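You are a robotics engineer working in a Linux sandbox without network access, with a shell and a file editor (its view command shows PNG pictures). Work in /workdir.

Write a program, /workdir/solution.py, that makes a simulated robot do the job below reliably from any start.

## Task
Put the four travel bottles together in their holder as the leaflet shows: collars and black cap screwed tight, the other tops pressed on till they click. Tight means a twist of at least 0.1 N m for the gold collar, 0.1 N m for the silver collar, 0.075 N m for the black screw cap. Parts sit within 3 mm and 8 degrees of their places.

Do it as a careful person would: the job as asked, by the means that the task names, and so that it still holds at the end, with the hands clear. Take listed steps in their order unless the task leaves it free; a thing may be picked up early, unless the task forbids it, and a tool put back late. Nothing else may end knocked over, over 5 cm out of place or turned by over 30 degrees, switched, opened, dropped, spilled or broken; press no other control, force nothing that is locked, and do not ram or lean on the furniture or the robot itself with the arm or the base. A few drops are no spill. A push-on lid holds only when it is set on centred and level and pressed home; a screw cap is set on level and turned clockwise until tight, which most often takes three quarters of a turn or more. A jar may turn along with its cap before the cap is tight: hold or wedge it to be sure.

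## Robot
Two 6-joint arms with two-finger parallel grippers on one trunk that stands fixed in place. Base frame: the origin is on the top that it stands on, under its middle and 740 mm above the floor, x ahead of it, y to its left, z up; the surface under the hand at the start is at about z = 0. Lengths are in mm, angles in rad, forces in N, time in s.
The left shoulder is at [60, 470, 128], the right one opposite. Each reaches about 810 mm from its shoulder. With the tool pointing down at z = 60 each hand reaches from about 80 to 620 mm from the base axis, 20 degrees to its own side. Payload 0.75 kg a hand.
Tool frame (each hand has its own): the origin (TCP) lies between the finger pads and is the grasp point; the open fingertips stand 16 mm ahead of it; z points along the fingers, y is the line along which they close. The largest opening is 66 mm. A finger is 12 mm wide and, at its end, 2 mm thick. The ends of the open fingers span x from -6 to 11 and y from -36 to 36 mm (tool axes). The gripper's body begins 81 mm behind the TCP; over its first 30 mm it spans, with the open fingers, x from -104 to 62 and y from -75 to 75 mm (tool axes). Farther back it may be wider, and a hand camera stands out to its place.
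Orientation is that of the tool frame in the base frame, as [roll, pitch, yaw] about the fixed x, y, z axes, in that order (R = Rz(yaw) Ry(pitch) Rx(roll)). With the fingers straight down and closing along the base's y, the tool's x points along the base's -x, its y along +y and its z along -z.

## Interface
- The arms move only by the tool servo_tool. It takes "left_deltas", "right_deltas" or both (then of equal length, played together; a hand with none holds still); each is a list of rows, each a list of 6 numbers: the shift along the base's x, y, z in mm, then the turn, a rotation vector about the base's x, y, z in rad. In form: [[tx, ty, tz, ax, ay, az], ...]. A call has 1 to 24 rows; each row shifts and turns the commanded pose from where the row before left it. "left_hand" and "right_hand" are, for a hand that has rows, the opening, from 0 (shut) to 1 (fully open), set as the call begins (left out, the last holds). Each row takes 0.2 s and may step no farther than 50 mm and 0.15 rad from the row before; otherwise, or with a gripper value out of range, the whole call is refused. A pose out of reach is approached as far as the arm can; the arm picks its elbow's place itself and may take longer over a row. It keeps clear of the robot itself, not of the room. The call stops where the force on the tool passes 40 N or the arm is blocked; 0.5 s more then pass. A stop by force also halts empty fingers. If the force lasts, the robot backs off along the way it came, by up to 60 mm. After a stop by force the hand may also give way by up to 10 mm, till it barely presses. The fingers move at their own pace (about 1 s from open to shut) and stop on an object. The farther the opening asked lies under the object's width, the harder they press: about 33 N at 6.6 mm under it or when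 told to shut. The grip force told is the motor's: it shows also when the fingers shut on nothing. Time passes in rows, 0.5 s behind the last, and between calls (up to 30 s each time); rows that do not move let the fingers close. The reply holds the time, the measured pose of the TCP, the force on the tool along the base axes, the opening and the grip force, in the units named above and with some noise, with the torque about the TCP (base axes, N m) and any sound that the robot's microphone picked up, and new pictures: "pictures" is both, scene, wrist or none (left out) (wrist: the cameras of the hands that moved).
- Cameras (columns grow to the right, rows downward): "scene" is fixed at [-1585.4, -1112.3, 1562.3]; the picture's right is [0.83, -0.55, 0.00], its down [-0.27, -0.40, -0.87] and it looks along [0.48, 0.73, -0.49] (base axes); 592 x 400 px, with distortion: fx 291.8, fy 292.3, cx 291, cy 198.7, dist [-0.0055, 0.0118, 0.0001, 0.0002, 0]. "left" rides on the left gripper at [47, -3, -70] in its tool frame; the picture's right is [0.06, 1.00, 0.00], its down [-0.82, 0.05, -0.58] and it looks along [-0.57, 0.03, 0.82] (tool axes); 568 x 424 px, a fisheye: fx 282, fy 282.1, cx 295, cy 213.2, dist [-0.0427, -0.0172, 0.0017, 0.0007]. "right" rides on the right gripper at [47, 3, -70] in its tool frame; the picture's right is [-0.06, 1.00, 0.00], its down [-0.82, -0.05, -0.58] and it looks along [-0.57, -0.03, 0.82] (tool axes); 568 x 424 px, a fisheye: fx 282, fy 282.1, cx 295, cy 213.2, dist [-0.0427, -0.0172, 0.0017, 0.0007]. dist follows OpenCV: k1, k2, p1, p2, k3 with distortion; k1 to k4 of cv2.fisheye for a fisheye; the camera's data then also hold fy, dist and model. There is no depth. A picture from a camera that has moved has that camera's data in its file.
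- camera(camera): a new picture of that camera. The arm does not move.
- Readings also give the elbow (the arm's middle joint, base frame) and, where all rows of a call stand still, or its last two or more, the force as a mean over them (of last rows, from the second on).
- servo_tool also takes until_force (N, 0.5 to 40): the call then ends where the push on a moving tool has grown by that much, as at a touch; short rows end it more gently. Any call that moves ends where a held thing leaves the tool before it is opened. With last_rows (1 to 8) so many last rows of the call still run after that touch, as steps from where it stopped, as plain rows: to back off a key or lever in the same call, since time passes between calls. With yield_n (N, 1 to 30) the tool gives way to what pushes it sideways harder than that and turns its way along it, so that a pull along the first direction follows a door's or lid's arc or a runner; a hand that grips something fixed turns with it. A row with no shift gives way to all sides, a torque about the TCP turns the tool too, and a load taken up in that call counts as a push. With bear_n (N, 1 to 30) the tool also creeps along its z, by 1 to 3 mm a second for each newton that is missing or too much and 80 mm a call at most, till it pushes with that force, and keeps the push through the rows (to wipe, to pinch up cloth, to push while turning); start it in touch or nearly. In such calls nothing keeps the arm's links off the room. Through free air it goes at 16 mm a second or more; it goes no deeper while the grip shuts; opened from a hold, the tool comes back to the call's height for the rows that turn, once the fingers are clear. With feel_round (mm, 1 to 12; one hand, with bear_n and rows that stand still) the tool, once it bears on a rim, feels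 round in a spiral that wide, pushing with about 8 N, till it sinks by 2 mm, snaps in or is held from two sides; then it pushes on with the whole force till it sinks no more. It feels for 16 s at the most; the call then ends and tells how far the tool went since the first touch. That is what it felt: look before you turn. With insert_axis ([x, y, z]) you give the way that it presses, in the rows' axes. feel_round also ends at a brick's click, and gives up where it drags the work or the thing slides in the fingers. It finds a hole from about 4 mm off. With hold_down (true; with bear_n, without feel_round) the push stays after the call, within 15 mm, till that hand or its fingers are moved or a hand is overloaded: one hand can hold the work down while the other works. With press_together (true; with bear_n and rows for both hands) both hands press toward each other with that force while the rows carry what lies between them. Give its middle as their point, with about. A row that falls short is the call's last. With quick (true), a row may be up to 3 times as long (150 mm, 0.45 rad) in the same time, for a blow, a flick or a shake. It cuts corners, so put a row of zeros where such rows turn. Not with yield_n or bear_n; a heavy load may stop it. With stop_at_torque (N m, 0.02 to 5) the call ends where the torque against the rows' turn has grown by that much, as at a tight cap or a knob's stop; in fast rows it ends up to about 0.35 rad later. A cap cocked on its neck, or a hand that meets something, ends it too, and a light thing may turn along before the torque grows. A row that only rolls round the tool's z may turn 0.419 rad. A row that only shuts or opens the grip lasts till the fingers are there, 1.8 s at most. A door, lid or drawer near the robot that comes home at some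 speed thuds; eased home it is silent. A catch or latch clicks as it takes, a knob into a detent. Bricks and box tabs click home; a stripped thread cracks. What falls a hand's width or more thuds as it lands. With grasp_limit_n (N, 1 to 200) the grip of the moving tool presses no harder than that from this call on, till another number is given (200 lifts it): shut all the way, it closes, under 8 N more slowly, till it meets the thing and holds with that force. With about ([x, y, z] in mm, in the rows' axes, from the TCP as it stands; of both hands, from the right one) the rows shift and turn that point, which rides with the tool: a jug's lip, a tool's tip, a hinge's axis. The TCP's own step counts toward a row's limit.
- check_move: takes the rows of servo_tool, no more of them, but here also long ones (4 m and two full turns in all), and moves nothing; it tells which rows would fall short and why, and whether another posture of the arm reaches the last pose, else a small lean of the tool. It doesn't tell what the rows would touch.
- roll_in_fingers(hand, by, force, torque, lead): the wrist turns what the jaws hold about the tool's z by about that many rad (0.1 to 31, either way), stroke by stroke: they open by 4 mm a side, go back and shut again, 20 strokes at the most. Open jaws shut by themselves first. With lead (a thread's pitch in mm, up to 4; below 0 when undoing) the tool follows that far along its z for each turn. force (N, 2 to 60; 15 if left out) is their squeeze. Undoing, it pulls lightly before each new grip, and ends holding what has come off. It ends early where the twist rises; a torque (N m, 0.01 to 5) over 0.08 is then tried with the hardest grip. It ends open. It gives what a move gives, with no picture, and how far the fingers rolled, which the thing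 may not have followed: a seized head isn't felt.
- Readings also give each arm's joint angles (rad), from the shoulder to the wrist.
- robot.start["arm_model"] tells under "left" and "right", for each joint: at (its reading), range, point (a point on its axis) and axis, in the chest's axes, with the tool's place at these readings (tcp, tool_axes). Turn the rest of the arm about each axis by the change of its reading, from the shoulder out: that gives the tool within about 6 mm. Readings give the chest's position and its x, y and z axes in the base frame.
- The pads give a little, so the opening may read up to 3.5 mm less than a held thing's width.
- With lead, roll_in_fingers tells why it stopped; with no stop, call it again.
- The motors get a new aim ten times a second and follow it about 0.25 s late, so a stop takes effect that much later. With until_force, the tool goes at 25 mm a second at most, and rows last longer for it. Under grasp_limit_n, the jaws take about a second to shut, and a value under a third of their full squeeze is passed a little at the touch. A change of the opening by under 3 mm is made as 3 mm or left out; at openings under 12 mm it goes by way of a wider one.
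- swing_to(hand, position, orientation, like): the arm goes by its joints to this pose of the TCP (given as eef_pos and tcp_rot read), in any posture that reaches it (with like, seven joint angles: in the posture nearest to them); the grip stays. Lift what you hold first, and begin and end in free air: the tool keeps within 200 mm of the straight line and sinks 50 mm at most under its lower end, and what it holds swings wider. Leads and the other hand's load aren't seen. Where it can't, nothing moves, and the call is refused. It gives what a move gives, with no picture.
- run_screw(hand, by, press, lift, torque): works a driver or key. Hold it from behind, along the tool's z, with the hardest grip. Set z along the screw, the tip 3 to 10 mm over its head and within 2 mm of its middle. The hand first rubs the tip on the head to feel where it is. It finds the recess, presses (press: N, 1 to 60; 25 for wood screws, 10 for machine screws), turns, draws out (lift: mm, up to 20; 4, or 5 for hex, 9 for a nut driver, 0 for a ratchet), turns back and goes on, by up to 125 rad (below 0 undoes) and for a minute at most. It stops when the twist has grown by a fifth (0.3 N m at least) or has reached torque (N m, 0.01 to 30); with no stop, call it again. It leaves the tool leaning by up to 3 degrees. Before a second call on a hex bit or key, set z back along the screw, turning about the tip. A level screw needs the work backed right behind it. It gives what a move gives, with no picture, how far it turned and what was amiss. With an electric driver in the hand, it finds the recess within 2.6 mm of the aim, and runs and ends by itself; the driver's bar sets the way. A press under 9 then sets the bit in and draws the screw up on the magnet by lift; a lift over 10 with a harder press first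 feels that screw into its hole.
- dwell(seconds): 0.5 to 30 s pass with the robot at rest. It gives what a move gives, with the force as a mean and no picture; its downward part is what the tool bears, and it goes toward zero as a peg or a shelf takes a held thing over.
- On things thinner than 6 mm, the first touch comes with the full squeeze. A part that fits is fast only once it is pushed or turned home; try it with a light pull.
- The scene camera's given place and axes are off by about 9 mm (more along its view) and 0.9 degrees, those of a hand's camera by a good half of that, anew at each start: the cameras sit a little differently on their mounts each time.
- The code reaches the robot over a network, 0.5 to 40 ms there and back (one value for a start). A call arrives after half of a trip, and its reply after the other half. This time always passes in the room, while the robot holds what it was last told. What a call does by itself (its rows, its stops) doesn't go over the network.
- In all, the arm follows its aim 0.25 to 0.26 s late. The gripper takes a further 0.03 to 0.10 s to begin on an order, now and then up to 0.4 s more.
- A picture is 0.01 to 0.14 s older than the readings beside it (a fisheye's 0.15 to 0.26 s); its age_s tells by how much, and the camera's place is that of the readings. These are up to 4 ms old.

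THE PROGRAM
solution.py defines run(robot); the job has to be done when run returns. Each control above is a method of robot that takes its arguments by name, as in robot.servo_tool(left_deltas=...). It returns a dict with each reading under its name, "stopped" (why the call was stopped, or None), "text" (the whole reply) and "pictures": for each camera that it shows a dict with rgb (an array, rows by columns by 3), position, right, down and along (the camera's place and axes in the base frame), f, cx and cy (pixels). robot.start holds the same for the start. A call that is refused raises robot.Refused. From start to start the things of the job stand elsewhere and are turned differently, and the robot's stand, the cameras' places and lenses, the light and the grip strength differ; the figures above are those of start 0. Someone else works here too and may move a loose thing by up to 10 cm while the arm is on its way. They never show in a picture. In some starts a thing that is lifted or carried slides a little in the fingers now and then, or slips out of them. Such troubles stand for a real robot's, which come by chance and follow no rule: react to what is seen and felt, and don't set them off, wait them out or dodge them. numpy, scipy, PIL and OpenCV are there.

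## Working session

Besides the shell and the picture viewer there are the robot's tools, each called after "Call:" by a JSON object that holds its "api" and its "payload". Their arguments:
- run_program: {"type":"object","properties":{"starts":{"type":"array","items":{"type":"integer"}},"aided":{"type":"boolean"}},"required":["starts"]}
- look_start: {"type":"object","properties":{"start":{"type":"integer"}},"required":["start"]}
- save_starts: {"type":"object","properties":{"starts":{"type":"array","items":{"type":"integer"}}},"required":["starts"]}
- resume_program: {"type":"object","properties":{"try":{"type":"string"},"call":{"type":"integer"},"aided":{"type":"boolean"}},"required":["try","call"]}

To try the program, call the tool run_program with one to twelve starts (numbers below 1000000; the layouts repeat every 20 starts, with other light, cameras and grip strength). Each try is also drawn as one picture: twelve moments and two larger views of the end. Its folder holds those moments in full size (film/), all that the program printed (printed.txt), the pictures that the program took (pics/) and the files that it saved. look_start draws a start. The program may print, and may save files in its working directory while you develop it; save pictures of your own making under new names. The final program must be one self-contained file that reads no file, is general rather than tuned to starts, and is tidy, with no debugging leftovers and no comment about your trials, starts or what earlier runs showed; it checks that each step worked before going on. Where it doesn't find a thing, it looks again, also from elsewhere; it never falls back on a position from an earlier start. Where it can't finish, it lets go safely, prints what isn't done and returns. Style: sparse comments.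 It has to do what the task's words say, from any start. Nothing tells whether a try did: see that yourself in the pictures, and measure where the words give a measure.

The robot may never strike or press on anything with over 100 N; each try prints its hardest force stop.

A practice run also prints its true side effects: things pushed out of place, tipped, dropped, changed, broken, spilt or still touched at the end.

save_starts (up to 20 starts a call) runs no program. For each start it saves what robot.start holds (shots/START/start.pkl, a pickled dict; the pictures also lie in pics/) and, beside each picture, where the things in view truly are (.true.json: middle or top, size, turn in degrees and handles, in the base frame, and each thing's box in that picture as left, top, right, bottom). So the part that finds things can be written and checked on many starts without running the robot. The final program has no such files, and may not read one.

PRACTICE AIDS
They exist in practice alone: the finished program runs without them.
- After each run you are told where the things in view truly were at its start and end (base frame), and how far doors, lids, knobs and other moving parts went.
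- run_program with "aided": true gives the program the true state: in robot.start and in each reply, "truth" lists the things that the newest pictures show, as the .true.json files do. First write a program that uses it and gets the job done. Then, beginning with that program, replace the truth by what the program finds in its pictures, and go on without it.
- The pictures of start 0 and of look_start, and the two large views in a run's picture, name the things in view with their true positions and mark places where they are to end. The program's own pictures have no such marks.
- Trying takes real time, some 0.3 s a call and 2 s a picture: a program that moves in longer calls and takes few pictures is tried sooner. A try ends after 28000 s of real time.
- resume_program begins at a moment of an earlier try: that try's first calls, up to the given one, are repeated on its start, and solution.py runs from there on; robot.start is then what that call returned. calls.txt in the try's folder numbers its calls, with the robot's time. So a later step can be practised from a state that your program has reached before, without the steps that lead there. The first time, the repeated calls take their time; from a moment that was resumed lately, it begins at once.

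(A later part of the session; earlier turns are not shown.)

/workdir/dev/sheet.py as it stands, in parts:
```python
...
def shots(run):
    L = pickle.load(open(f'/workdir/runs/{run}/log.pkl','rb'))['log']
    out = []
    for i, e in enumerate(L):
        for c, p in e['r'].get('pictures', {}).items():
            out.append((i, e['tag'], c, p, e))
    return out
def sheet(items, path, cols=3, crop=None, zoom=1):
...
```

View /tmp/a.png

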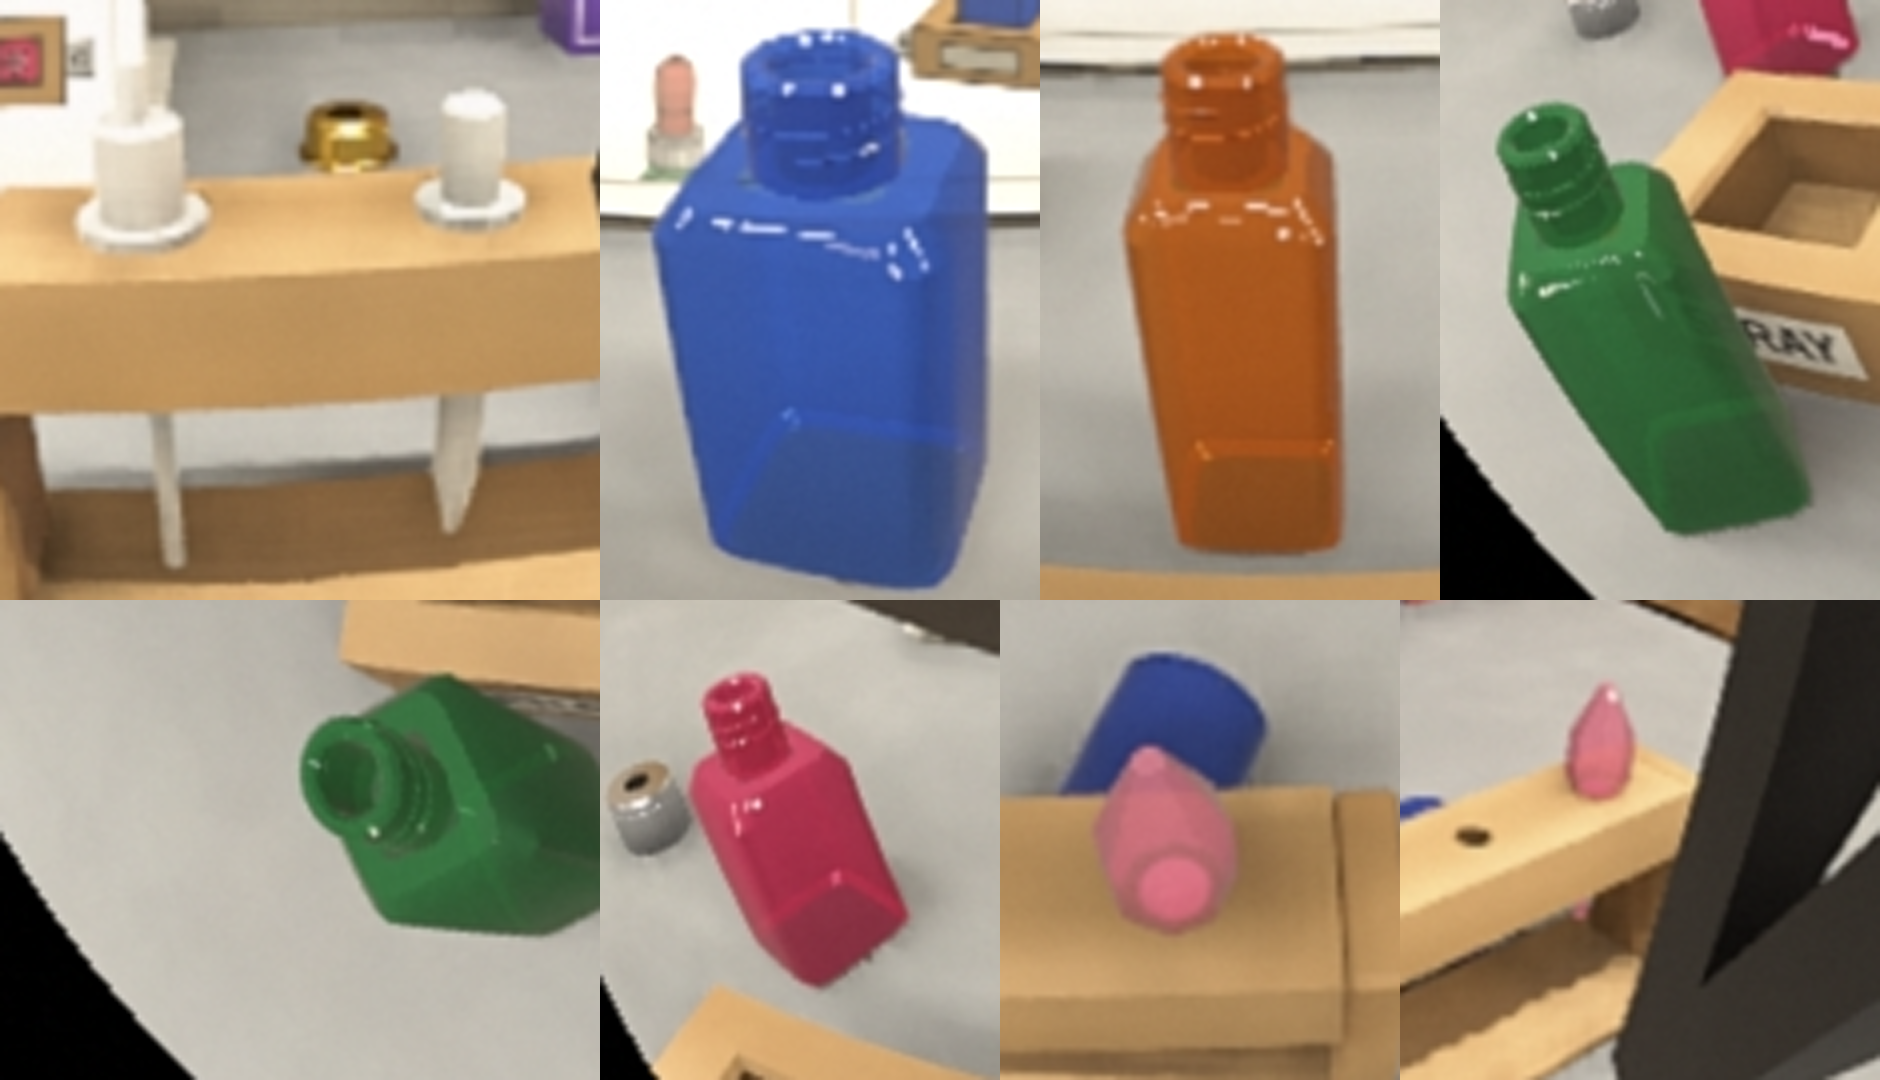

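```bash
cd /workdir; ls; ls dev src runs; cat src/a_geo.py; cat dev/ex.py; cat dev/sheet.py
```

```text
dev
pics
runs
shots
solution.py
src
start0
dev:
__pycache__
ex.py
geo.py
hold0.py
hold1.py
kin1.py
kin2.py
kin3.py
sheet.py

runs:
002_start0
003_start0
004_start0
004_start2
004_start7
005_start0
006_start0

src:
a_geo.py
import math

import cv2
import numpy as np
from scipy.spatial.transform import Rotation

# ---------------------------------------------------------------- geometry and arm kinematics

HANDS = ('left', 'right')
SIDE = {'left': -1., 'right': 1.}
OTHER = {'left': 'right', 'right': 'left'}
UP = np.array([0., 0., 1.])
DEG = math.pi / 180
UPPER_ARM, FOREARM, WRIST = (60., 300.), 300., 199.7
JOINT_MIN = np.array([-1.2, -1.1, .2, -2.3, .15, -2.95])
JOINT_MAX = np.array([2.6, 1.17, 2.95, 2.3, 2.13, 2.95])
STROKE = 66.


def rot(w):
    return cv2.Rodrigues(np.asarray(w, float))[0]


def rotvec(R):
    return Rotation.from_matrix(R).as_rotvec()


def norm(v):
    return np.sqrt((np.asarray(v) ** 2).sum(-1))


def unit(v):
    return np.asarray(v, float) / np.maximum(norm(v), 1e-12)[..., None]


def cross(a, b):
    a, b = np.asarray(a), np.asarray(b)
    return a[..., [1, 2, 0]] * b[..., [2, 0, 1]] - a[..., [2, 0, 1]] * b[..., [1, 2, 0]]


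def ramp(x, zero, one):
    return np.clip((x - zero) / (one - zero), 0, 1)


def ry(a):
    c, s = math.cos(a), math.sin(a)
    return np.array([[c, 0, s], [0, 1., 0], [-s, 0, c]])


def rz(a):
    c, s = math.cos(a), math.sin(a)
    return np.array([[c, -s, 0], [s, c, 0], [0, 0, 1.]])


def pose(R=np.eye(3), p=(0, 0, 0)):
    T = np.eye(4)
    T[:3, :3], T[:3, 3] = R, p
    return T


def inv(T):
    return pose(T[:3, :3].T, -T[:3, :3].T @ T[:3, 3])


def apply(T, P):
    return np.asarray(P) @ T[:3, :3].T + T[:3, 3]


def shifted(T, d):
    return pose(T[:3, :3], T[:3, 3] + d)


def nudged(T, twist):
    return pose(rot(twist[3:6]) @ T[:3, :3], T[:3, 3] + twist[:3])


def twist_to(T, goal):
    return np.r_[goal[:3, 3] - T[:3, 3], rotvec(goal[:3, :3] @ T[:3, :3].T)]


def carry_over(lever):
    """Maps a twist about one point to the same twist about the point `lever` away."""
    A = np.eye(6)
    A[:3, 3:] = cross(np.eye(3), lever).T
    return A


def turn_onto(a, b):
    c = cross(a, b)
    return rot(unit(c) * math.atan2(norm(c), a @ b))


def tool_axes(heading, tilt):
    """Fingers down, leaning forward along `heading` by `tilt`; the camera is behind them."""
    return rz(heading) @ ry(math.pi - tilt)


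def shoulder(h):
    return np.array([60., -470. * SIDE[h], 128.])


def chain(h, q):
    """Tool pose, and a point and the axis of each joint."""
    s, base = SIDE[h], shoulder(h)
    R1 = rz(s * q[0])
    elbow = base + R1 @ ry(q[1]) @ np.array([UPPER_ARM[0], 0, UPPER_ARM[1]])
    R3 = R1 @ ry(q[1] + q[2])
    wrist = elbow + FOREARM * R3[:, 2]
    R4 = R3 @ rz(s * q[3])
    R = R4 @ ry(q[4]) @ rz(s * q[5])
    points = np.array([base, base, elbow, wrist, wrist, wrist])
    axes = np.array([s * UP, R1[:, 1], R1[:, 1], s * R3[:, 2], R4[:, 1], s * R[:, 2]])
    return pose(R, wrist + WRIST * R[:, 2]), points, axes


def fk(h, q):
    return chain(h, q)[0]


def jacobian(h, q):
    T, points, axes = chain(h, q)
    return np.r_[cross(axes, T[:3, 3] - points).T, axes.T]


def ik(h, T):
    s, a, b = SIDE[h], math.hypot(*UPPER_ARM), FOREARM
    x, y, z = T[:3, 3] - WRIST * T[:3, 2] - shoulder(h)
    d = math.sqrt(x * x + y * y + z * z)
    if not 60 < d < a + b:
        return None
    azimuth = math.atan2(y, x)
    upper = math.atan2(math.hypot(x, y), z) - math.acos((a * a + d * d - b * b) / (2 * a * d))
    fore = upper + math.pi - math.acos((a * a + b * b - d * d) / (2 * a * b))
    lift = upper - math.atan2(*UPPER_ARM)
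    M = (rz(azimuth) @ ry(fore)).T @ T[:3, :3]
    return np.array([s * azimuth, lift, fore - lift, s * math.atan2(M[1, 2], M[0, 2]),
                     math.acos(min(1, max(-1, M[2, 2]))), s * math.atan2(M[2, 1], -M[2, 0])])


def slack(q):
    """Distance to the nearest joint limit; negative where the posture is not allowed."""
    return -1. if q is None else min((q - JOINT_MIN).min(), (JOINT_MAX - q).min())


def gravity_load(h, q):
    T, points, axes = chain(h, q)
    masses = ((.8, .35 * points[1] + .65 * points[2], 2), (.35, .6 * points[2] + .4 * points[3], 3),
              (.4, .2 * points[2] + .8 * points[3], 4), (.7, points[3] + 85 * T[:3, 2] - 8 * T[:3, 0], 6))
    torque = np.zeros(6)
    for mass, centre, n in masses:
        arm = (centre - points[:n]) / 1000
        torque[:n] += 9.81 * mass * (axes[:n, 1] * arm[:, 0] - axes[:n, 0] * arm[:, 1])
    return torque


def tool_reading(reply, h):
    return pose(Rotation.from_euler('xyz', reply[h + '_tcp_rot']).as_matrix(), reply[h + '_eef_pos'])
import numpy as np, pickle, time, os, sys
from scipy.spatial.transform import Rotation as Rot
def pose(r, h):
    return np.array(r[h+'_eef_pos']), Rot.from_euler('xyz', r[h+'_tcp_rot']).as_matrix()
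DOWN = np.diag([-1., 1, -1])
def ori(yaw=0, tilt=0, side=0):
    """yaw deg about z; tilt deg >0: camera side lower (fingers point forward)"""
    return Rot.from_euler('z', yaw, degrees=True).as_matrix() @ Rot.from_euler('y', -tilt, degrees=True).as_matrix() @ Rot.from_euler('x', side, degrees=True).as_matrix() @ DOWN
class Ex:
    def __init__(s, robot, cmd=None):
        s.robot = robot; s.r = robot.start; s.log = []
        s.cmd = cmd or {h: pose(s.r, h) for h in ('left', 'right')}
        s.f = open('out.txt', 'w')
    def p(s, *a):
        print(*a, file=s.f, flush=True)
    def rec(s, r, tag=''):
        if 'time_s' in r: s.r = r
        s.log.append(dict(r=r, last=s.r, cmd=dict(s.cmd), tag=tag))
        if r.get('stopped'): s.p('STOP', tag, r['stopped'])
        return r
    def go(s, h, p, R, tag='', still=0, step=40, **k):
        p0, R0 = s.cmd[h]
        d = np.array(p) - p0
        w = Rot.from_matrix(R @ R0.T).as_rotvec()
        n = int(max(np.ceil(np.linalg.norm(d)/step), np.ceil(np.linalg.norm(w)/.14), 1))
        rows = [list(d/n)+list(w/n)]*n + [[0]*6]*still
        s.cmd[h] = (np.array(p, float), R)
        while len(rows) > 24:
            s.rec(s.robot.servo_tool(**{h+'_deltas': rows[:20]}, **{a: b for a, b in k.items() if a != 'pictures'})); rows = rows[20:]
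        return s.rec(s.robot.servo_tool(**{h+'_deltas': rows}, **k), tag)
    def shot(s, h, p, R, tag='', **k):
        return s.go(h, p, R, tag, still=3, pictures='wrist', **k)
    def cam(s, h, tag=''):
        return s.rec(s.robot.camera(camera=h), tag)
    def save(s):
        pickle.dump(dict(start=s.robot.start, log=s.log, cmd=s.cmd), open('log.pkl', 'wb'))
import pickle, sys, numpy as np, cv2
def shots(run):
    L = pickle.load(open(f'/workdir/runs/{run}/log.pkl','rb'))['log']
    out = []
    for i, e in enumerate(L):
        for c, p in e['r'].get('pictures', {}).items():
            out.append((i, e['tag'], c, p, e))
    return out
def sheet(items, path, cols=3, crop=None, zoom=1):
    ims = []
    for i, tag, c, p, e in items:
        im = np.ascontiguousarray(p['rgb'][::-1, ::-1, ::-1])
        if crop: im = im[crop[1]:crop[3], crop[0]:crop[2]]
        im = cv2.resize(im, None, fx=zoom, fy=zoom, interpolation=cv2.INTER_CUBIC)
        cv2.putText(im, f'{i} {tag} {c}', (4, 14), 0, .5, (0, 255, 255), 1)
        ims.append(im)
    while len(ims) % cols: ims.append(np.zeros_like(ims[0]))
    cv2.imwrite(path, np.vstack([np.hstack(ims[k:k+cols]) for k in range(0, len(ims), cols)]))
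```

```bash
cd /workdir; cat dev/geo.py; cat dev/hold0.py; cat dev/kin2.py
```

```text
import math
import numpy as np
import cv2
from scipy.spatial.transform import Rotation

UP = np.array([0., 0., 1.])
SIDE = {'right': 1., 'left': -1.}


def rot(w):
    return cv2.Rodrigues(np.asarray(w, float))[0]


def rotvec(R):
    return Rotation.from_matrix(R).as_rotvec()


def unit(v):
    v = np.asarray(v, float)
    return v / np.maximum(np.linalg.norm(v, axis=-1, keepdims=True), 1e-12)


def rz(a):
    c, s = math.cos(a), math.sin(a)
    return np.array([[c, -s, 0], [s, c, 0], [0, 0, 1.]])


def ry(a):
    c, s = math.cos(a), math.sin(a)
    return np.array([[c, 0, s], [0, 1., 0], [-s, 0, c]])


def pose(R=np.eye(3), p=(0, 0, 0)):
    T = np.eye(4)
    T[:3, :3], T[:3, 3] = R, p
    return T


def inv(T):
    return pose(T[:3, :3].T, -T[:3, :3].T @ T[:3, 3])


def apply(T, P):
    return np.asarray(P) @ T[:3, :3].T + T[:3, 3]


def joints(r, h):
    return np.delete(np.array(r[h + '_joint angles'], float), 2)


def tool(r, h):
    return pose(Rotation.from_euler('xyz', r[h + '_tcp_rot']).as_matrix(), r[h + '_eef_pos'])


def campose(p):
    R = np.array([p['right'], p['down'], p['along']]).T
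    u, _, vt = np.linalg.svd(R)
    return pose(u @ vt, p['position'])


def fk(h, q, frames=False):
    s = SIDE[h]
    sh = np.array([60., -470. * s, 128.])
    R1 = rz(s * q[0])
    el = sh + R1 @ ry(q[1]) @ np.array([60., 0, 300.])
    R3 = R1 @ ry(q[1] + q[2])
    wr = el + 300. * R3[:, 2]
    R4 = R3 @ rz(s * q[3])
    R = R4 @ ry(q[4]) @ rz(s * q[5])
    T = pose(R, wr + 199.7 * R[:, 2])
    if frames:
        return T, np.array([sh, sh, el, wr, wr, wr]), np.array([s * UP, R1[:, 1], R1[:, 1], s * R3[:, 2], R4[:, 1], s * R[:, 2]])
    return T


class Lens:
    def __init__(self, p):
        self.f = np.array([p['f'], p['fy']])
        self.c = np.array([p['cx'], p['cy']])
        self.k = np.array(p['dist'][:4], float)
        self.t = np.linspace(0, 1.45, 600)
        self.d = self.bend(self.t)

    def bend(self, t):
        t2, k = t * t, self.k
        return t * (1 + t2 * (k[0] + t2 * (k[1] + t2 * (k[2] + t2 * k[3]))))

    def project(self, P):
        r = np.hypot(P[..., 0], P[..., 1]) + 1e-9
        t = np.arctan2(r, P[..., 2])
        d = self.bend(np.minimum(t, 1.45)) + np.maximum(t - 1.45, 0)
        return P[..., :2] * (d / r)[..., None] * self.f + self.c

    def rays(self, uv):
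        m = (np.asarray(uv, float) - self.c) / self.f
        d = np.linalg.norm(m, axis=-1) + 1e-12
        t = np.interp(d, self.d, self.t)
        return np.concatenate([m * (np.sin(t) / d)[..., None], np.cos(t)[..., None]], -1)


def ik(h, T, near):
    s = SIDE[h]
    w = T[:3, 3] - 199.7 * T[:3, 2] - np.array([60., -470. * s, 128.])
    d = np.linalg.norm(w)
    a, b = math.hypot(60, 300), 300.
    if not 60 < d < a + b:
        return None
    az = math.atan2(w[1], w[0])
    up = math.atan2(math.hypot(w[0], w[1]), w[2]) - math.acos((a * a + d * d - b * b) / (2 * a * d))
    fore = up + math.pi - math.acos((a * a + b * b - d * d) / (2 * a * b))
    q2 = up - math.atan2(60, 300)
    M = (rz(az) @ ry(fore)).T @ T[:3, :3]
    q5 = math.acos(min(1, max(-1, M[2, 2])))
    q4, q6 = math.atan2(M[1, 2], M[0, 2]), math.atan2(M[2, 1], -M[2, 0])
    return np.array([s * az, q2, fore - q2, s * q4, q5, s * q6])


def jacobian(h, q):
    T, P, A = fk(h, q, True)
    return np.r_[np.cross(A, T[:3, 3] - P).T, A.T]
from geo import *
from sheet import *
from scipy.optimize import least_squares
np.set_printoptions(precision=2,suppress=True,linewidth=200)
# dims: half width, half length, height, pocket y x4, pocket half x4
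D0=np.array([32,125,26, 90.,25.3,-32.5,-90, 19.7,16.7,13.7,17.7])
def edges(D):
    E=[]
    def rect(cy,a,b,z,sg,kind):
        c=[(-a,cy-b,z),(a,cy-b,z),(a,cy+b,z),(-a,cy+b,z)]; n=[(0,-1,0),(1,0,0),(0,1,0),(-1,0,0)]
        for i in range(4): E.append((c[i],c[(i+1)%4],np.array(n[i])*sg,kind))
    rect(0,D[0],D[1],D[2],1,0)
    for i in range(4): rect(D[3+i],D[7+i],D[7+i],D[2],-1,1)
    rect(0,D[0],D[1],0,1,2)
    for sx in(-1,1):
        for sy in(-1,1): E.append(((sx*D[0],sy*D[1],0),(sx*D[0],sy*D[1],D[2]),np.array([sx,sy,0]),3))
    return E
IDX=[];
for i,(a,b,n,k) in enumerate(edges(D0)):
    L=np.linalg.norm(np.subtract(a,b)); m=int(L/2.5)
    for t in (np.arange(1,m-1)+.5)/m: IDX.append((i,t))
EI=np.array([i for i,t in IDX]); ET=np.array([t for i,t in IDX])[:,None]
def pts(D):
    E=edges(D); A=np.array([e[0] for e in E],float)[EI];B=np.array([e[1] for e in E],float)[EI]
    return A+(B-A)*ET,unit(B-A),np.array([e[2] for e in E],float)[EI],np.array([e[3] for e in E])[EI]
def wood(c):
    r,g,b=c[...,0]+1,c[...,1]+1,c[...,2]+1
    return np.clip((.82-b/r)/.08,0,1)*np.clip((g/r-.58)/.06,0,1)*np.clip((r-60)/30,0,1)*np.clip((b/r-.2)/.08,0,1)*np.clip((1.02-g/r)/.04,0,1)
def measure(img,L,T,D,R):
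    P,Tn,N,K=pts(D); c=inv(T)[:3,3]
    fx=np.sign(N[:,0])*(c[0]-P[:,0])>0; fy=np.sign(N[:,1])*(c[1]-P[:,1])>0
    vis=np.where(K==2,((c-P)*N).sum(1)>15,np.where(K==3,fx!=fy,True))
    vis&=~((K==0)&(((c-P)*N).sum(1)>0)&(((c-P)*N).sum(1)<15))
    uv=L.project(apply(T,P)); t=unit(L.project(apply(T,P+.1*Tn))-uv); n=np.c_[t[:,1],-t[:,0]]
    o=L.project(apply(T,P+.1*N-.1*UP*(K==2)[:,None]))-uv; o[K==2]=(L.project(apply(T,P-.1*UP))-uv)[K==2]; n*=np.sign((o*n).sum(1))[:,None]
    vis&=(uv[:,0]>5)&(uv[:,0]<563)&(uv[:,1]>5)&(uv[:,1]<419)&(np.linalg.norm(uv-L.c,axis=1)<270)
    s=np.arange(-R-3,R+3.01,.5)
    G=uv[:,None]+s[None,:,None]*n[:,None]
    I=sum(cv2.remap(img,(G[...,0]+k*t[:,:1]).astype('f'),(G[...,1]+k*t[:,1:]).astype('f'),cv2.INTER_CUBIC) for k in(-1,0,1))/3
    g=np.linalg.norm(I[:,7:-5]-I[:,5:-7],axis=2); a=I[:,1:-11]; b=I[:,11:-1]; ss=s[6:-6]
    w=wood(a)*(b.max(2)>60)*np.where((K>=2)[:,None],1-wood(b),np.maximum(1-wood(b),np.clip((a[...,0]-b[...,0]-10)/15,0,1)))
    w*=np.where((K<2)[:,None],np.clip((a[...,0]/np.percentile(a[K<2][...,0][wood(a[K<2])>.5],80)-.65)/.1,0,1),1)
    pk=np.zeros_like(g,bool); pk[:,1:-1]=(g[:,1:-1]>=g[:,:-2])&(g[:,1:-1]>g[:,2:])
    sc=pk*np.clip(g/25,0,1)*w*np.exp(-.5*(ss/R*1.2)**2)*(g>8)
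    j=np.clip(sc.argmax(1),1,len(ss)-2); i=np.arange(len(P)); ok=vis&(sc[i,j]>.25)
    d=ss[j]+.5*.5*(g[i,j-1]-g[i,j+1])/np.minimum(g[i,j-1]-2*g[i,j]+g[i,j+1],-1e-6)
    return np.where(ok)[0],(uv+d[:,None]*n)[ok],n[ok],vis.sum()
def upd(T,x): return T@pose(rot(x[3:6]/100),x[:3])
def track(img,L,T,D,Rs=(14,8,5,3,2.5)):
    for R in Rs:
        i,uv,n,nv=measure(img,L,T,D,R); P=pts(D)[0][i]
        if len(i)<40: return None
        f=lambda x:np.r_[((L.project(apply(upd(T,x),P))-uv)*n).sum(1),x*.1]
        o=least_squares(f,np.zeros(6),loss='cauchy',f_scale=R/6,max_nfev=12); T=upd(T,o.x)
    r=o.fun[:-6]
    return T,i,uv,n,r,nv,o.jac.T@o.jac
def find(p,D):
    L=Lens(p);C=campose(p)
    X,Y=np.meshgrid(np.arange(130,430,2.),np.arange(-280,280,2.),indexing='ij')
    uv=L.project(apply(inv(C),np.stack([X,Y,X*0+D[2]],-1))).astype('f')
    im=cv2.remap(p['rgb'],uv[...,0],uv[...,1],cv2.INTER_LINEAR).astype('f')
    w=wood(im); top=w*np.clip((im[...,0]/np.percentile(im[...,0][w>.5],80)-.65)/.15,0,1)
    f=((2*top-1)*(im.max(2)>65)).astype('f'); best=(-1e9,)
    for a in np.radians(np.arange(-8,9,2)):
      for sc in (.9,.95,1,1.05,1.1):
        x,y=np.meshgrid(np.arange(-50,51,2.),np.arange(-150,151,2.),indexing='ij'); u=(x*np.cos(a)+y*np.sin(a))/sc; v=(-x*np.sin(a)+y*np.cos(a))/sc
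        t=np.where((abs(u)<D[0])&(abs(v)<D[1]),1.,np.where((abs(u)<D[0]+10)&(abs(v)<D[1]+10),-.5,0))
        for k in range(4): t[(abs(u)<D[7+k])&(abs(v-D[3+k])<D[7+k])]=-1.5
        m=cv2.matchTemplate(f,t.astype('f'),cv2.TM_CCORR)/sc**2; i,j=np.unravel_index(m.argmax(),m.shape)
        if m[i,j]>best[0]: best=(m[i,j],X[i+25,j+75],Y[i+25,j+75],a,sc)
    _,x,y,a,sc=best; top=C[:3,3]+(np.array([x,y,D[2]])-C[:3,3])/sc
    return inv(C)@pose(rz(a),top-UP*D[2])
if __name__=='__main__':
  out={}
  for run in ['004_start0','004_start2','004_start7']:
    res=[]
    for s in shots(run):
        p=s[3];L=Lens(p); img=p['rgb'].astype('f')
        try: o=track(img,L,find(p,D0),D0)
        except Exception as ex: o=None
        if o is None: continue
        T,i,uv,n,r,nv,H=o
        good=(abs(r)<1).sum()
        if good>150 and good>.8*len(r): res.append(dict(k=s[0],tag=s[1],h=s[2],T=T,i=i,uv=uv,n=n,C=campose(p),r=s[4]['r'],rms=r[abs(r)<1].std(),H=H))
    for r in res: r['r']={k:v for k,v in r['r'].items() if k!='pictures'}
    print(run,len(res),np.array([r['rms'] for r in res]).mean()); out[run]=res
  pickle.dump((out,L),open('/tmp/h0.pkl','wb'))
from hold0 import *
out,L=pickle.load(open('/tmp/h0.pkl','rb'))
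def torque(h,q):
    T,P,A=fk(h,q,True); z=T[:3,2]
    ms=[(.8,P[1]*.35+P[2]*.65,1),(.35,P[2]*.6+P[3]*.4,2),(.4,P[2]*.2+P[3]*.8,3),(.7,P[3]+85*z-8*T[:3,0],5)]
    return np.array([sum(A[j]@np.cross((c-P[j])/1e3,[0,0,-9.81*m]) for m,c,last in ms if last>=j) for j in range(6)])
NP=48
def prep(v,kinds):
    q=joints(v['r'],v['h']); t=torque(v['h'],q); v['q']=q; v['t']=t
    B=np.zeros((6,NP)); I=np.eye(6)/57.3
    B[:,:6]=I
    if 'k' in kinds: B[:,12:18]=I*t
    if 's' in kinds: B[:,18:24]=I*np.tanh(t/.03)*[0,0,0,1,1,1]
    if 'g' in kinds: B[:,24:30]=I*(q-[1,.4,1.3,0,1.4,0])
    if 'd' in kinds: B[:,36:42]=I*v.get('dir',0)
    v['B']=B; v['M']=inv(fk(v['h'],q))@v['C']
def model(v,x,kinds):
    T,P,A=fk(v['h'],v['q']+v['B']@x,True)
    T=T@v['M']@pose(rot(x[9:12]/57.3),x[6:9]); c=T[:3,3]
    J=np.r_[np.cross(A,c-P).T,A.T]@v['B']; J[:3,6:9]=T[:3,:3]; J[3:,9:12]=T[:3,:3]/57.3
    if 'b' in kinds:
        s=pose(p=[60,-470*SIDE[v['h']],0]); T=s@pose(rot(x[33:36]/57.3),x[30:33])@inv(s)@T
        J[:3,30:33]=np.eye(3); J[3:,33:36]=np.eye(3)/57.3; J[:3,33:36]=np.cross(np.eye(3),c-s[:3,3]).T/57.3
    return T,J
def fit(V,kinds):
    x=np.zeros(4+2*NP); x[0]=280
    for v in V: prep(v,kinds)
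    W=np.array([1,1,1,171,171,171.])
    for it in range(25):
        A=np.diag(np.r_[[1e-6]*4,[.03]*2*NP]); b=A@np.r_[0,0,0,0,x[4:]]; R=[]
        for v in V:
            sl=slice(4,4+NP) if v['h']=='left' else slice(4+NP,None)
            T,Jk=model(v,x[sl],kinds); Tm=inv(v['T']); Tm[:3,3]*=1+x[3]/100; B=pose(rz(x[2]/57.3),[x[0],x[1],0])@Tm
            r=np.r_[T[:3,3]-B[:3,3],rotvec(T[:3,:3]@B[:3,:3].T)]*W; R.append(r); v['res']=r/W; v['true']=B
            J=np.zeros((6,len(x))); J[:,sl]=Jk; J[0,0]=J[1,1]=-1; d=B[:3,3]-[x[0],x[1],0]; J[:3,2]=-np.cross(UP,d)/57.3; J[5,2]=-1/57.3; J[:3,3]=-d/100; J*=W[:,None]
            w=1/(1+r@r/max(40*.7**it,3)**2); A+=w*J.T@J; b+=w*J.T@r
        x-=np.linalg.solve(A,b)
    return x,np.array(R)/[1,1,1,3,3,3]
if __name__=='__main__':
 for run,res in out.items():
  for kinds in ['','k','ks','ksg','ksb']:
    V=[r for r in res if r['tag'] in('cal','base')]
    x,R=fit(V,kinds)
    print(run,'[%s]'%kinds,'holder',x[:4],'res',1.48*np.median(abs(R),0),(abs(R).max(1)>6).sum())
    if kinds in('ks',):
      for xx in(x[4:4+NP],x[4+NP:]): print('    off',xx[:6],'cam',xx[6:12],'k',xx[13:18],'s',xx[21:24])
```

```bash
cd /workdir/dev; cat > /tmp/v.py <<'E'
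import sys; sys.path.insert(0,'/workdir/dev')
from sheet import *
S=shots('003_start0')
print([(s[0],s[1],s[2]) for s in S])
sel=[s for s in S if s[0] in (8,14,20,26,32,38,44,47,50,56,59,65)]
sheet(sel,'/tmp/s1.png',cols=3)
E
python /tmp/v.py; python -c "
import json;d=json.load(open('/workdir/shots/0/pics/000_left.true.json'));print(json.dumps(d)[:3000])"; ls /workdir/shots/0/pics
```

```text
[(1, 'leaf', 'right'), (2, 'leaf', 'right'), (3, 'leaf', 'right'), (4, 'leaf', 'right'), (5, 'leaf', 'right'), (8, 'bulb', 'right'), (11, 'bulb', 'right'), (14, 'ball', 'right'), (17, 'ball', 'right'), (20, 'gold', 'right'), (23, 'blue', 'right'), (26, 'blue', 'right'), (29, 'black', 'right'), (32, 'black', 'right'), (35, 'black', 'right'), (38, 'head', 'right'), (41, 'rack', 'right'), (42, 'rackside', 'right'), (45, 'rack', 'right'), (46, 'rackside', 'right'), (49, 'rack', 'right'), (52, 'rackside', 'right'), (53, 'holder', 'right'), (54, 'holder', 'right'), (55, 'holder', 'right'), (56, 'holder', 'right'), (57, 'holder', 'right'), (58, 'holder', 'right'), (59, 'holder', 'right'), (60, 'holder', 'right'), (61, 'holder', 'right'), (62, 'holder', 'right'), (65, 'silver', 'left'), (69, 'grip', 'left'), (71, 'grip', 'left'), (74, 'grip', 'left'), (76, 'grip', 'left'), (79, 'grip', 'left')]
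{"time_s": 0.0, "things": [{"name": "spray bottle", "centre": [425.0, -16.0, 37.0], "size": [36.0, 36.0, 74.0], "yaw": 166.0, "tilt": 0, "foot_top_z": [0.0, 74.0], "box": [142, 111, 190, 169]}, {"name": "dropper bottle", "centre": [235.0, 13.0, 34.0], "size": [30.0, 30.0, 68.0], "yaw": 124.0, "tilt": 0, "foot_top_z": [0.0, 68.0], "box": [153, -61, 231, -4]}, {"name": "roller bottle", "centre": [357.0, -87.0, 37.0], "size": [24.0, 24.0, 74.0], "yaw": -92.0, "tilt": 0, "foot_top_z": [0.0, 74.0], "box": [77, 68, 129, 114]}, {"name": "dabber bottle", "centre": [369.0, 64.0, 27.0], "size": [32.0, 32.0, 54.0], "yaw": -19.0, "tilt": 0, "foot_top_z": [0.0, 54.0], "box": [218, 63, 260, 109]}, {"name": "spray pump", "centre": [350.0, -303.0, 51.0], "size": [18.0, 18.0, 86.0], "yaw": -90.0, "tilt": 0, "foot_top_z": [8.0, 94.0]}, {"name": "pipette", "centre": [350.0, -348.0, 49.0], "size": [15.0, 15.0, 74.0], "yaw": -90.0, "tilt": 0, "foot_top_z": [12.0, 86.0]}, {"name": "gold collar", "centre": [553.0, -352.0, 7.0], "size": [33.0, 33.0, 14.0], "yaw": 139.0, "tilt": 0, "foot_top_z": [0.0, 14.0], "box": [26, 202, 37, 219]}, {"name": "spray head", "centre": [127.0, -56.0, 7.0], "size": [14.0, 14.0, 14.0], "yaw": -122.0, "tilt": 0, "foot_top_z": [0.0, 14.0]}, {"name": "blue cap", "centre": [403.0, -427.0, 17.0], "size": [34.0, 34.0, 46.0], "yaw": 68.0, "tilt": 90, "foot_top_z": [-5.0, 39.0]}, {"name": "silver collar", "centre": [383.0, 147.0, 7.0], "size": [24.0, 24.0, 14.0], "yaw": -143.0, "tilt": 0, "foot_top_z": [0.0, 14.0], "box": [305, 87, 329, 111]}, {"name": "red bulb", "centre": [427.0, -186.0, 9.0], "size": [18.0, 18.0, 33.0], "yaw": -10.0, "tilt": 88, "foot_top_z": [-1.0, 19.0], "box": [57, 128, 75, 158]}, {"name": "roller ball", "centre": [455.0, -284.0, 7.0], "size": [14.0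, 14.0, 23.0], "yaw": -92.0, "tilt": 90, "foot_top_z": [0.0, 14.0], "box": [28, 159, 39, 170]}, {"name": "black screw cap", "centre": [347.0, -191.0, 11.0], "size": [22.0, 22.0, 30.0], "yaw": -135.0, "tilt": 90, "foot_top_z": [0.0, 22.0], "box": [36, 69, 71, 114]}, {"name": "glass stopper", "centre": [350.0, -438.0, 64.0], "size": [18.0, 18.0, 72.0], "yaw": -90.0, "tilt": 0, "foot_top_z": [28.0, 100.0]}, {"name": "bottle leaflet", "centre": [599.0, -80.0, 133.0], "size": [420.0, 193.0, 265.0], "yaw": -90.0, "tilt": 0, "foot_top_z": [0.0, 265.0], "box": [27, 174, 301, 430]}]}
000_left.json
000_left.png
000_left.true.json
000_right.json
000_right.png
000_right.true.json
000_scene.json
000_scene.png
000_scene.true.json
```

View /tmp/s1.png

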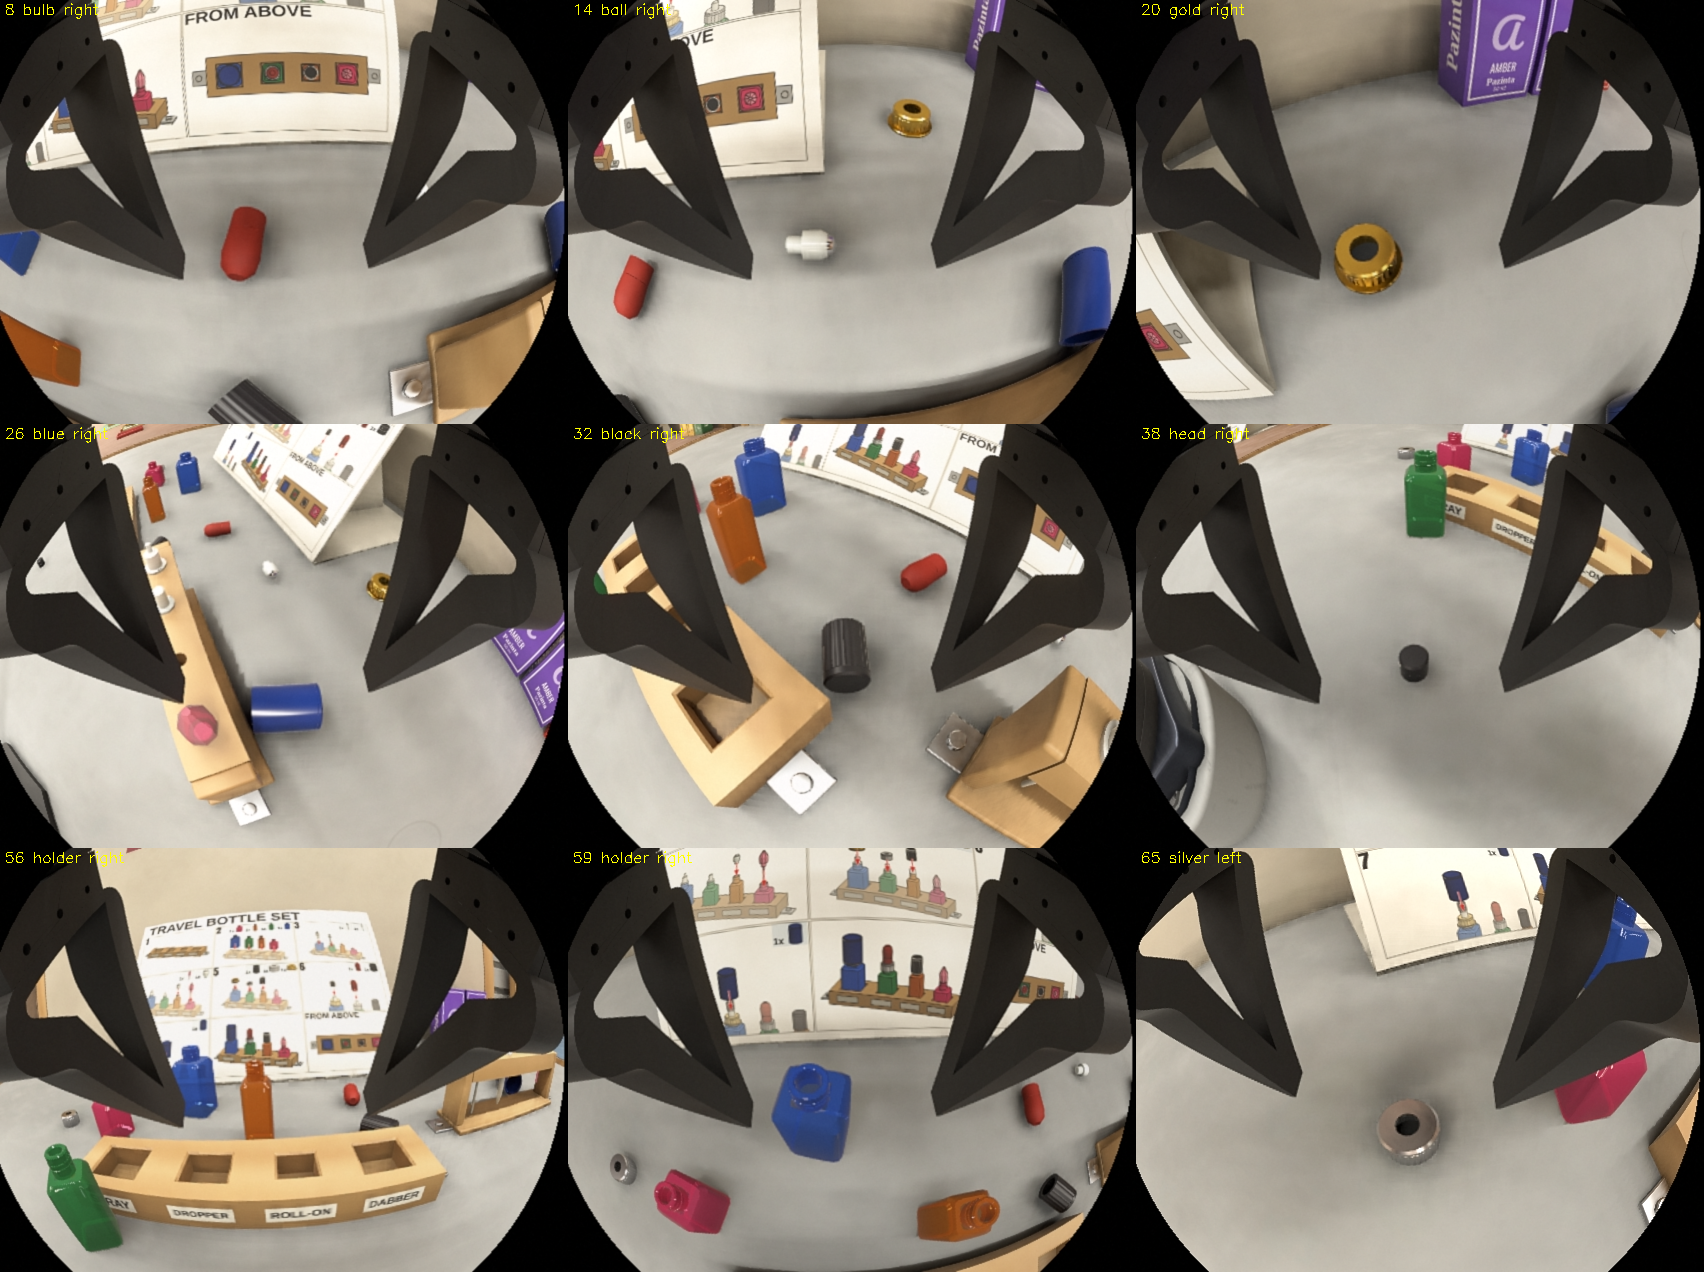

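```bash
cd /workdir/dev; cat > /tmp/v.py <<'E'
import sys; sys.path.insert(0,'/workdir/dev')
from sheet import *
for run in ['004_start0','004_start2','004_start7']:
    S=shots(run)
    print([(s[0],s[2],s[4]['r'][s[2]+'_opening']) for s in S if s[1]=='open'])
S=shots('004_start0')
a=[s for s in S if s[1]=='open' and s[2]=='right']
b=[s for s in shots('003_start0') if s[1]=='grip']
items=a[:4]+b
ims=[]
for i,tag,c,p,e in items:
    im=np.ascontiguousarray(p['rgb'][::-1,::-1,::-1]); im=(255*(im/255.)**.55).astype('u1')
    cv2.putText(im,f'{i} {tag} {c}',(4,14),0,.5,(0,255,255),1); ims.append(im)
while len(ims)%3: ims.append(ims[0]*0)
cv2.imwrite('/tmp/s1.png',np.vstack([np.hstack(ims[k:k+3]) for k in range(0,len(ims),3)]))
E
python /tmp/v.py; cd /workdir/dev; python kin2.py | grep -A2 "\[ks\]"
```

```text
[(65, 'right', 50.0), (67, 'right', 33.1), (69, 'right', 16.9), (71, 'right', 6.1), (73, 'right', 65.9), (139, 'left', 50.0), (141, 'left', 33.1), (143, 'left', 16.9), (145, 'left', 6.1), (147, 'left', 65.9)]
[(65, 'right', 50.0), (67, 'right', 33.0), (69, 'right', 17.0), (71, 'right', 6.0), (73, 'right', 65.8), (139, 'left', 50.0), (141, 'left', 33.0), (143, 'left', 17.0), (145, 'left', 6.0), (147, 'left', 66.0)]
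[(65, 'right', 50.0), (67, 'right', 33.0), (69, 'right', 17.0), (71, 'right', 6.0), (73, 'right', 66.0), (139, 'left', 50.0), (141, 'left', 33.0), (143, 'left', 17.0), (145, 'left', 6.0), (147, 'left', 65.7)]
004_start0 [ks] holder [291.22 -78.43  -0.02  -0.56] res [0.87 1.02 1.41 0.27 0.41 0.18] 7
    off [ 2.64  1.99  0.57 -9.09 -0.18  4.29] cam [-5.55 -2.39  6.59  0.3  -0.04  0.82] k [-0.05 -0.51  1.28  0.13 -0.17] s [-0.43  0.08  0.04]
    off [ 0.33 -0.09  1.45 -0.11 -0.58 -0.67] cam [ 1.82  3.87  1.27 -0.13  0.08  0.12] k [-0.02 -0.54  0.6   0.37 -0.11] s [ 0.04  0.13 -0.07]
--
004_start2 [ks] holder [238.13  17.07  -0.34   0.53] res [0.96 0.7  1.25 0.25 0.27 0.21] 3
    off [ 0.27  0.37 -0.32  0.28  0.43  1.19] cam [-4.45  0.74  8.41 -0.19 -0.99  1.56] k [-0.04 -0.01  0.45 -0.67 -0.36] s [ 0.06  0.23 -0.21]
    off [ 1.26 -0.2  -0.97 -4.66  0.86  2.08] cam [ 2.66 -5.81 -3.91  0.28 -0.06 -0.59] k [ 0.07  0.24  0.59  1.39 -0.09] s [-0.12 -0.19  0.02]
--
004_start7 [ks] holder [293.76 -27.63   0.26   0.02] res [0.89 0.77 0.89 0.26 0.26 0.16] 2
    off [-0.75 -0.52  1.24  1.45 -0.68  0.34] cam [ -1.16   3.06 -10.39   0.06   0.72  -1.34] k [-0.04 -0.2   0.86 -0.93 -0.12] s [-0.1   0.23 -0.17]
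    off [-0.05 -0.19  0.41  1.51 -1.94 -1.34] cam [-1.34 -0.69 -0.85  0.39  0.02 -0.09] k [ 0.02 -0.1  -0.25 -0.41 -0.21] s [ 0.02  0.1  -0.06]
```

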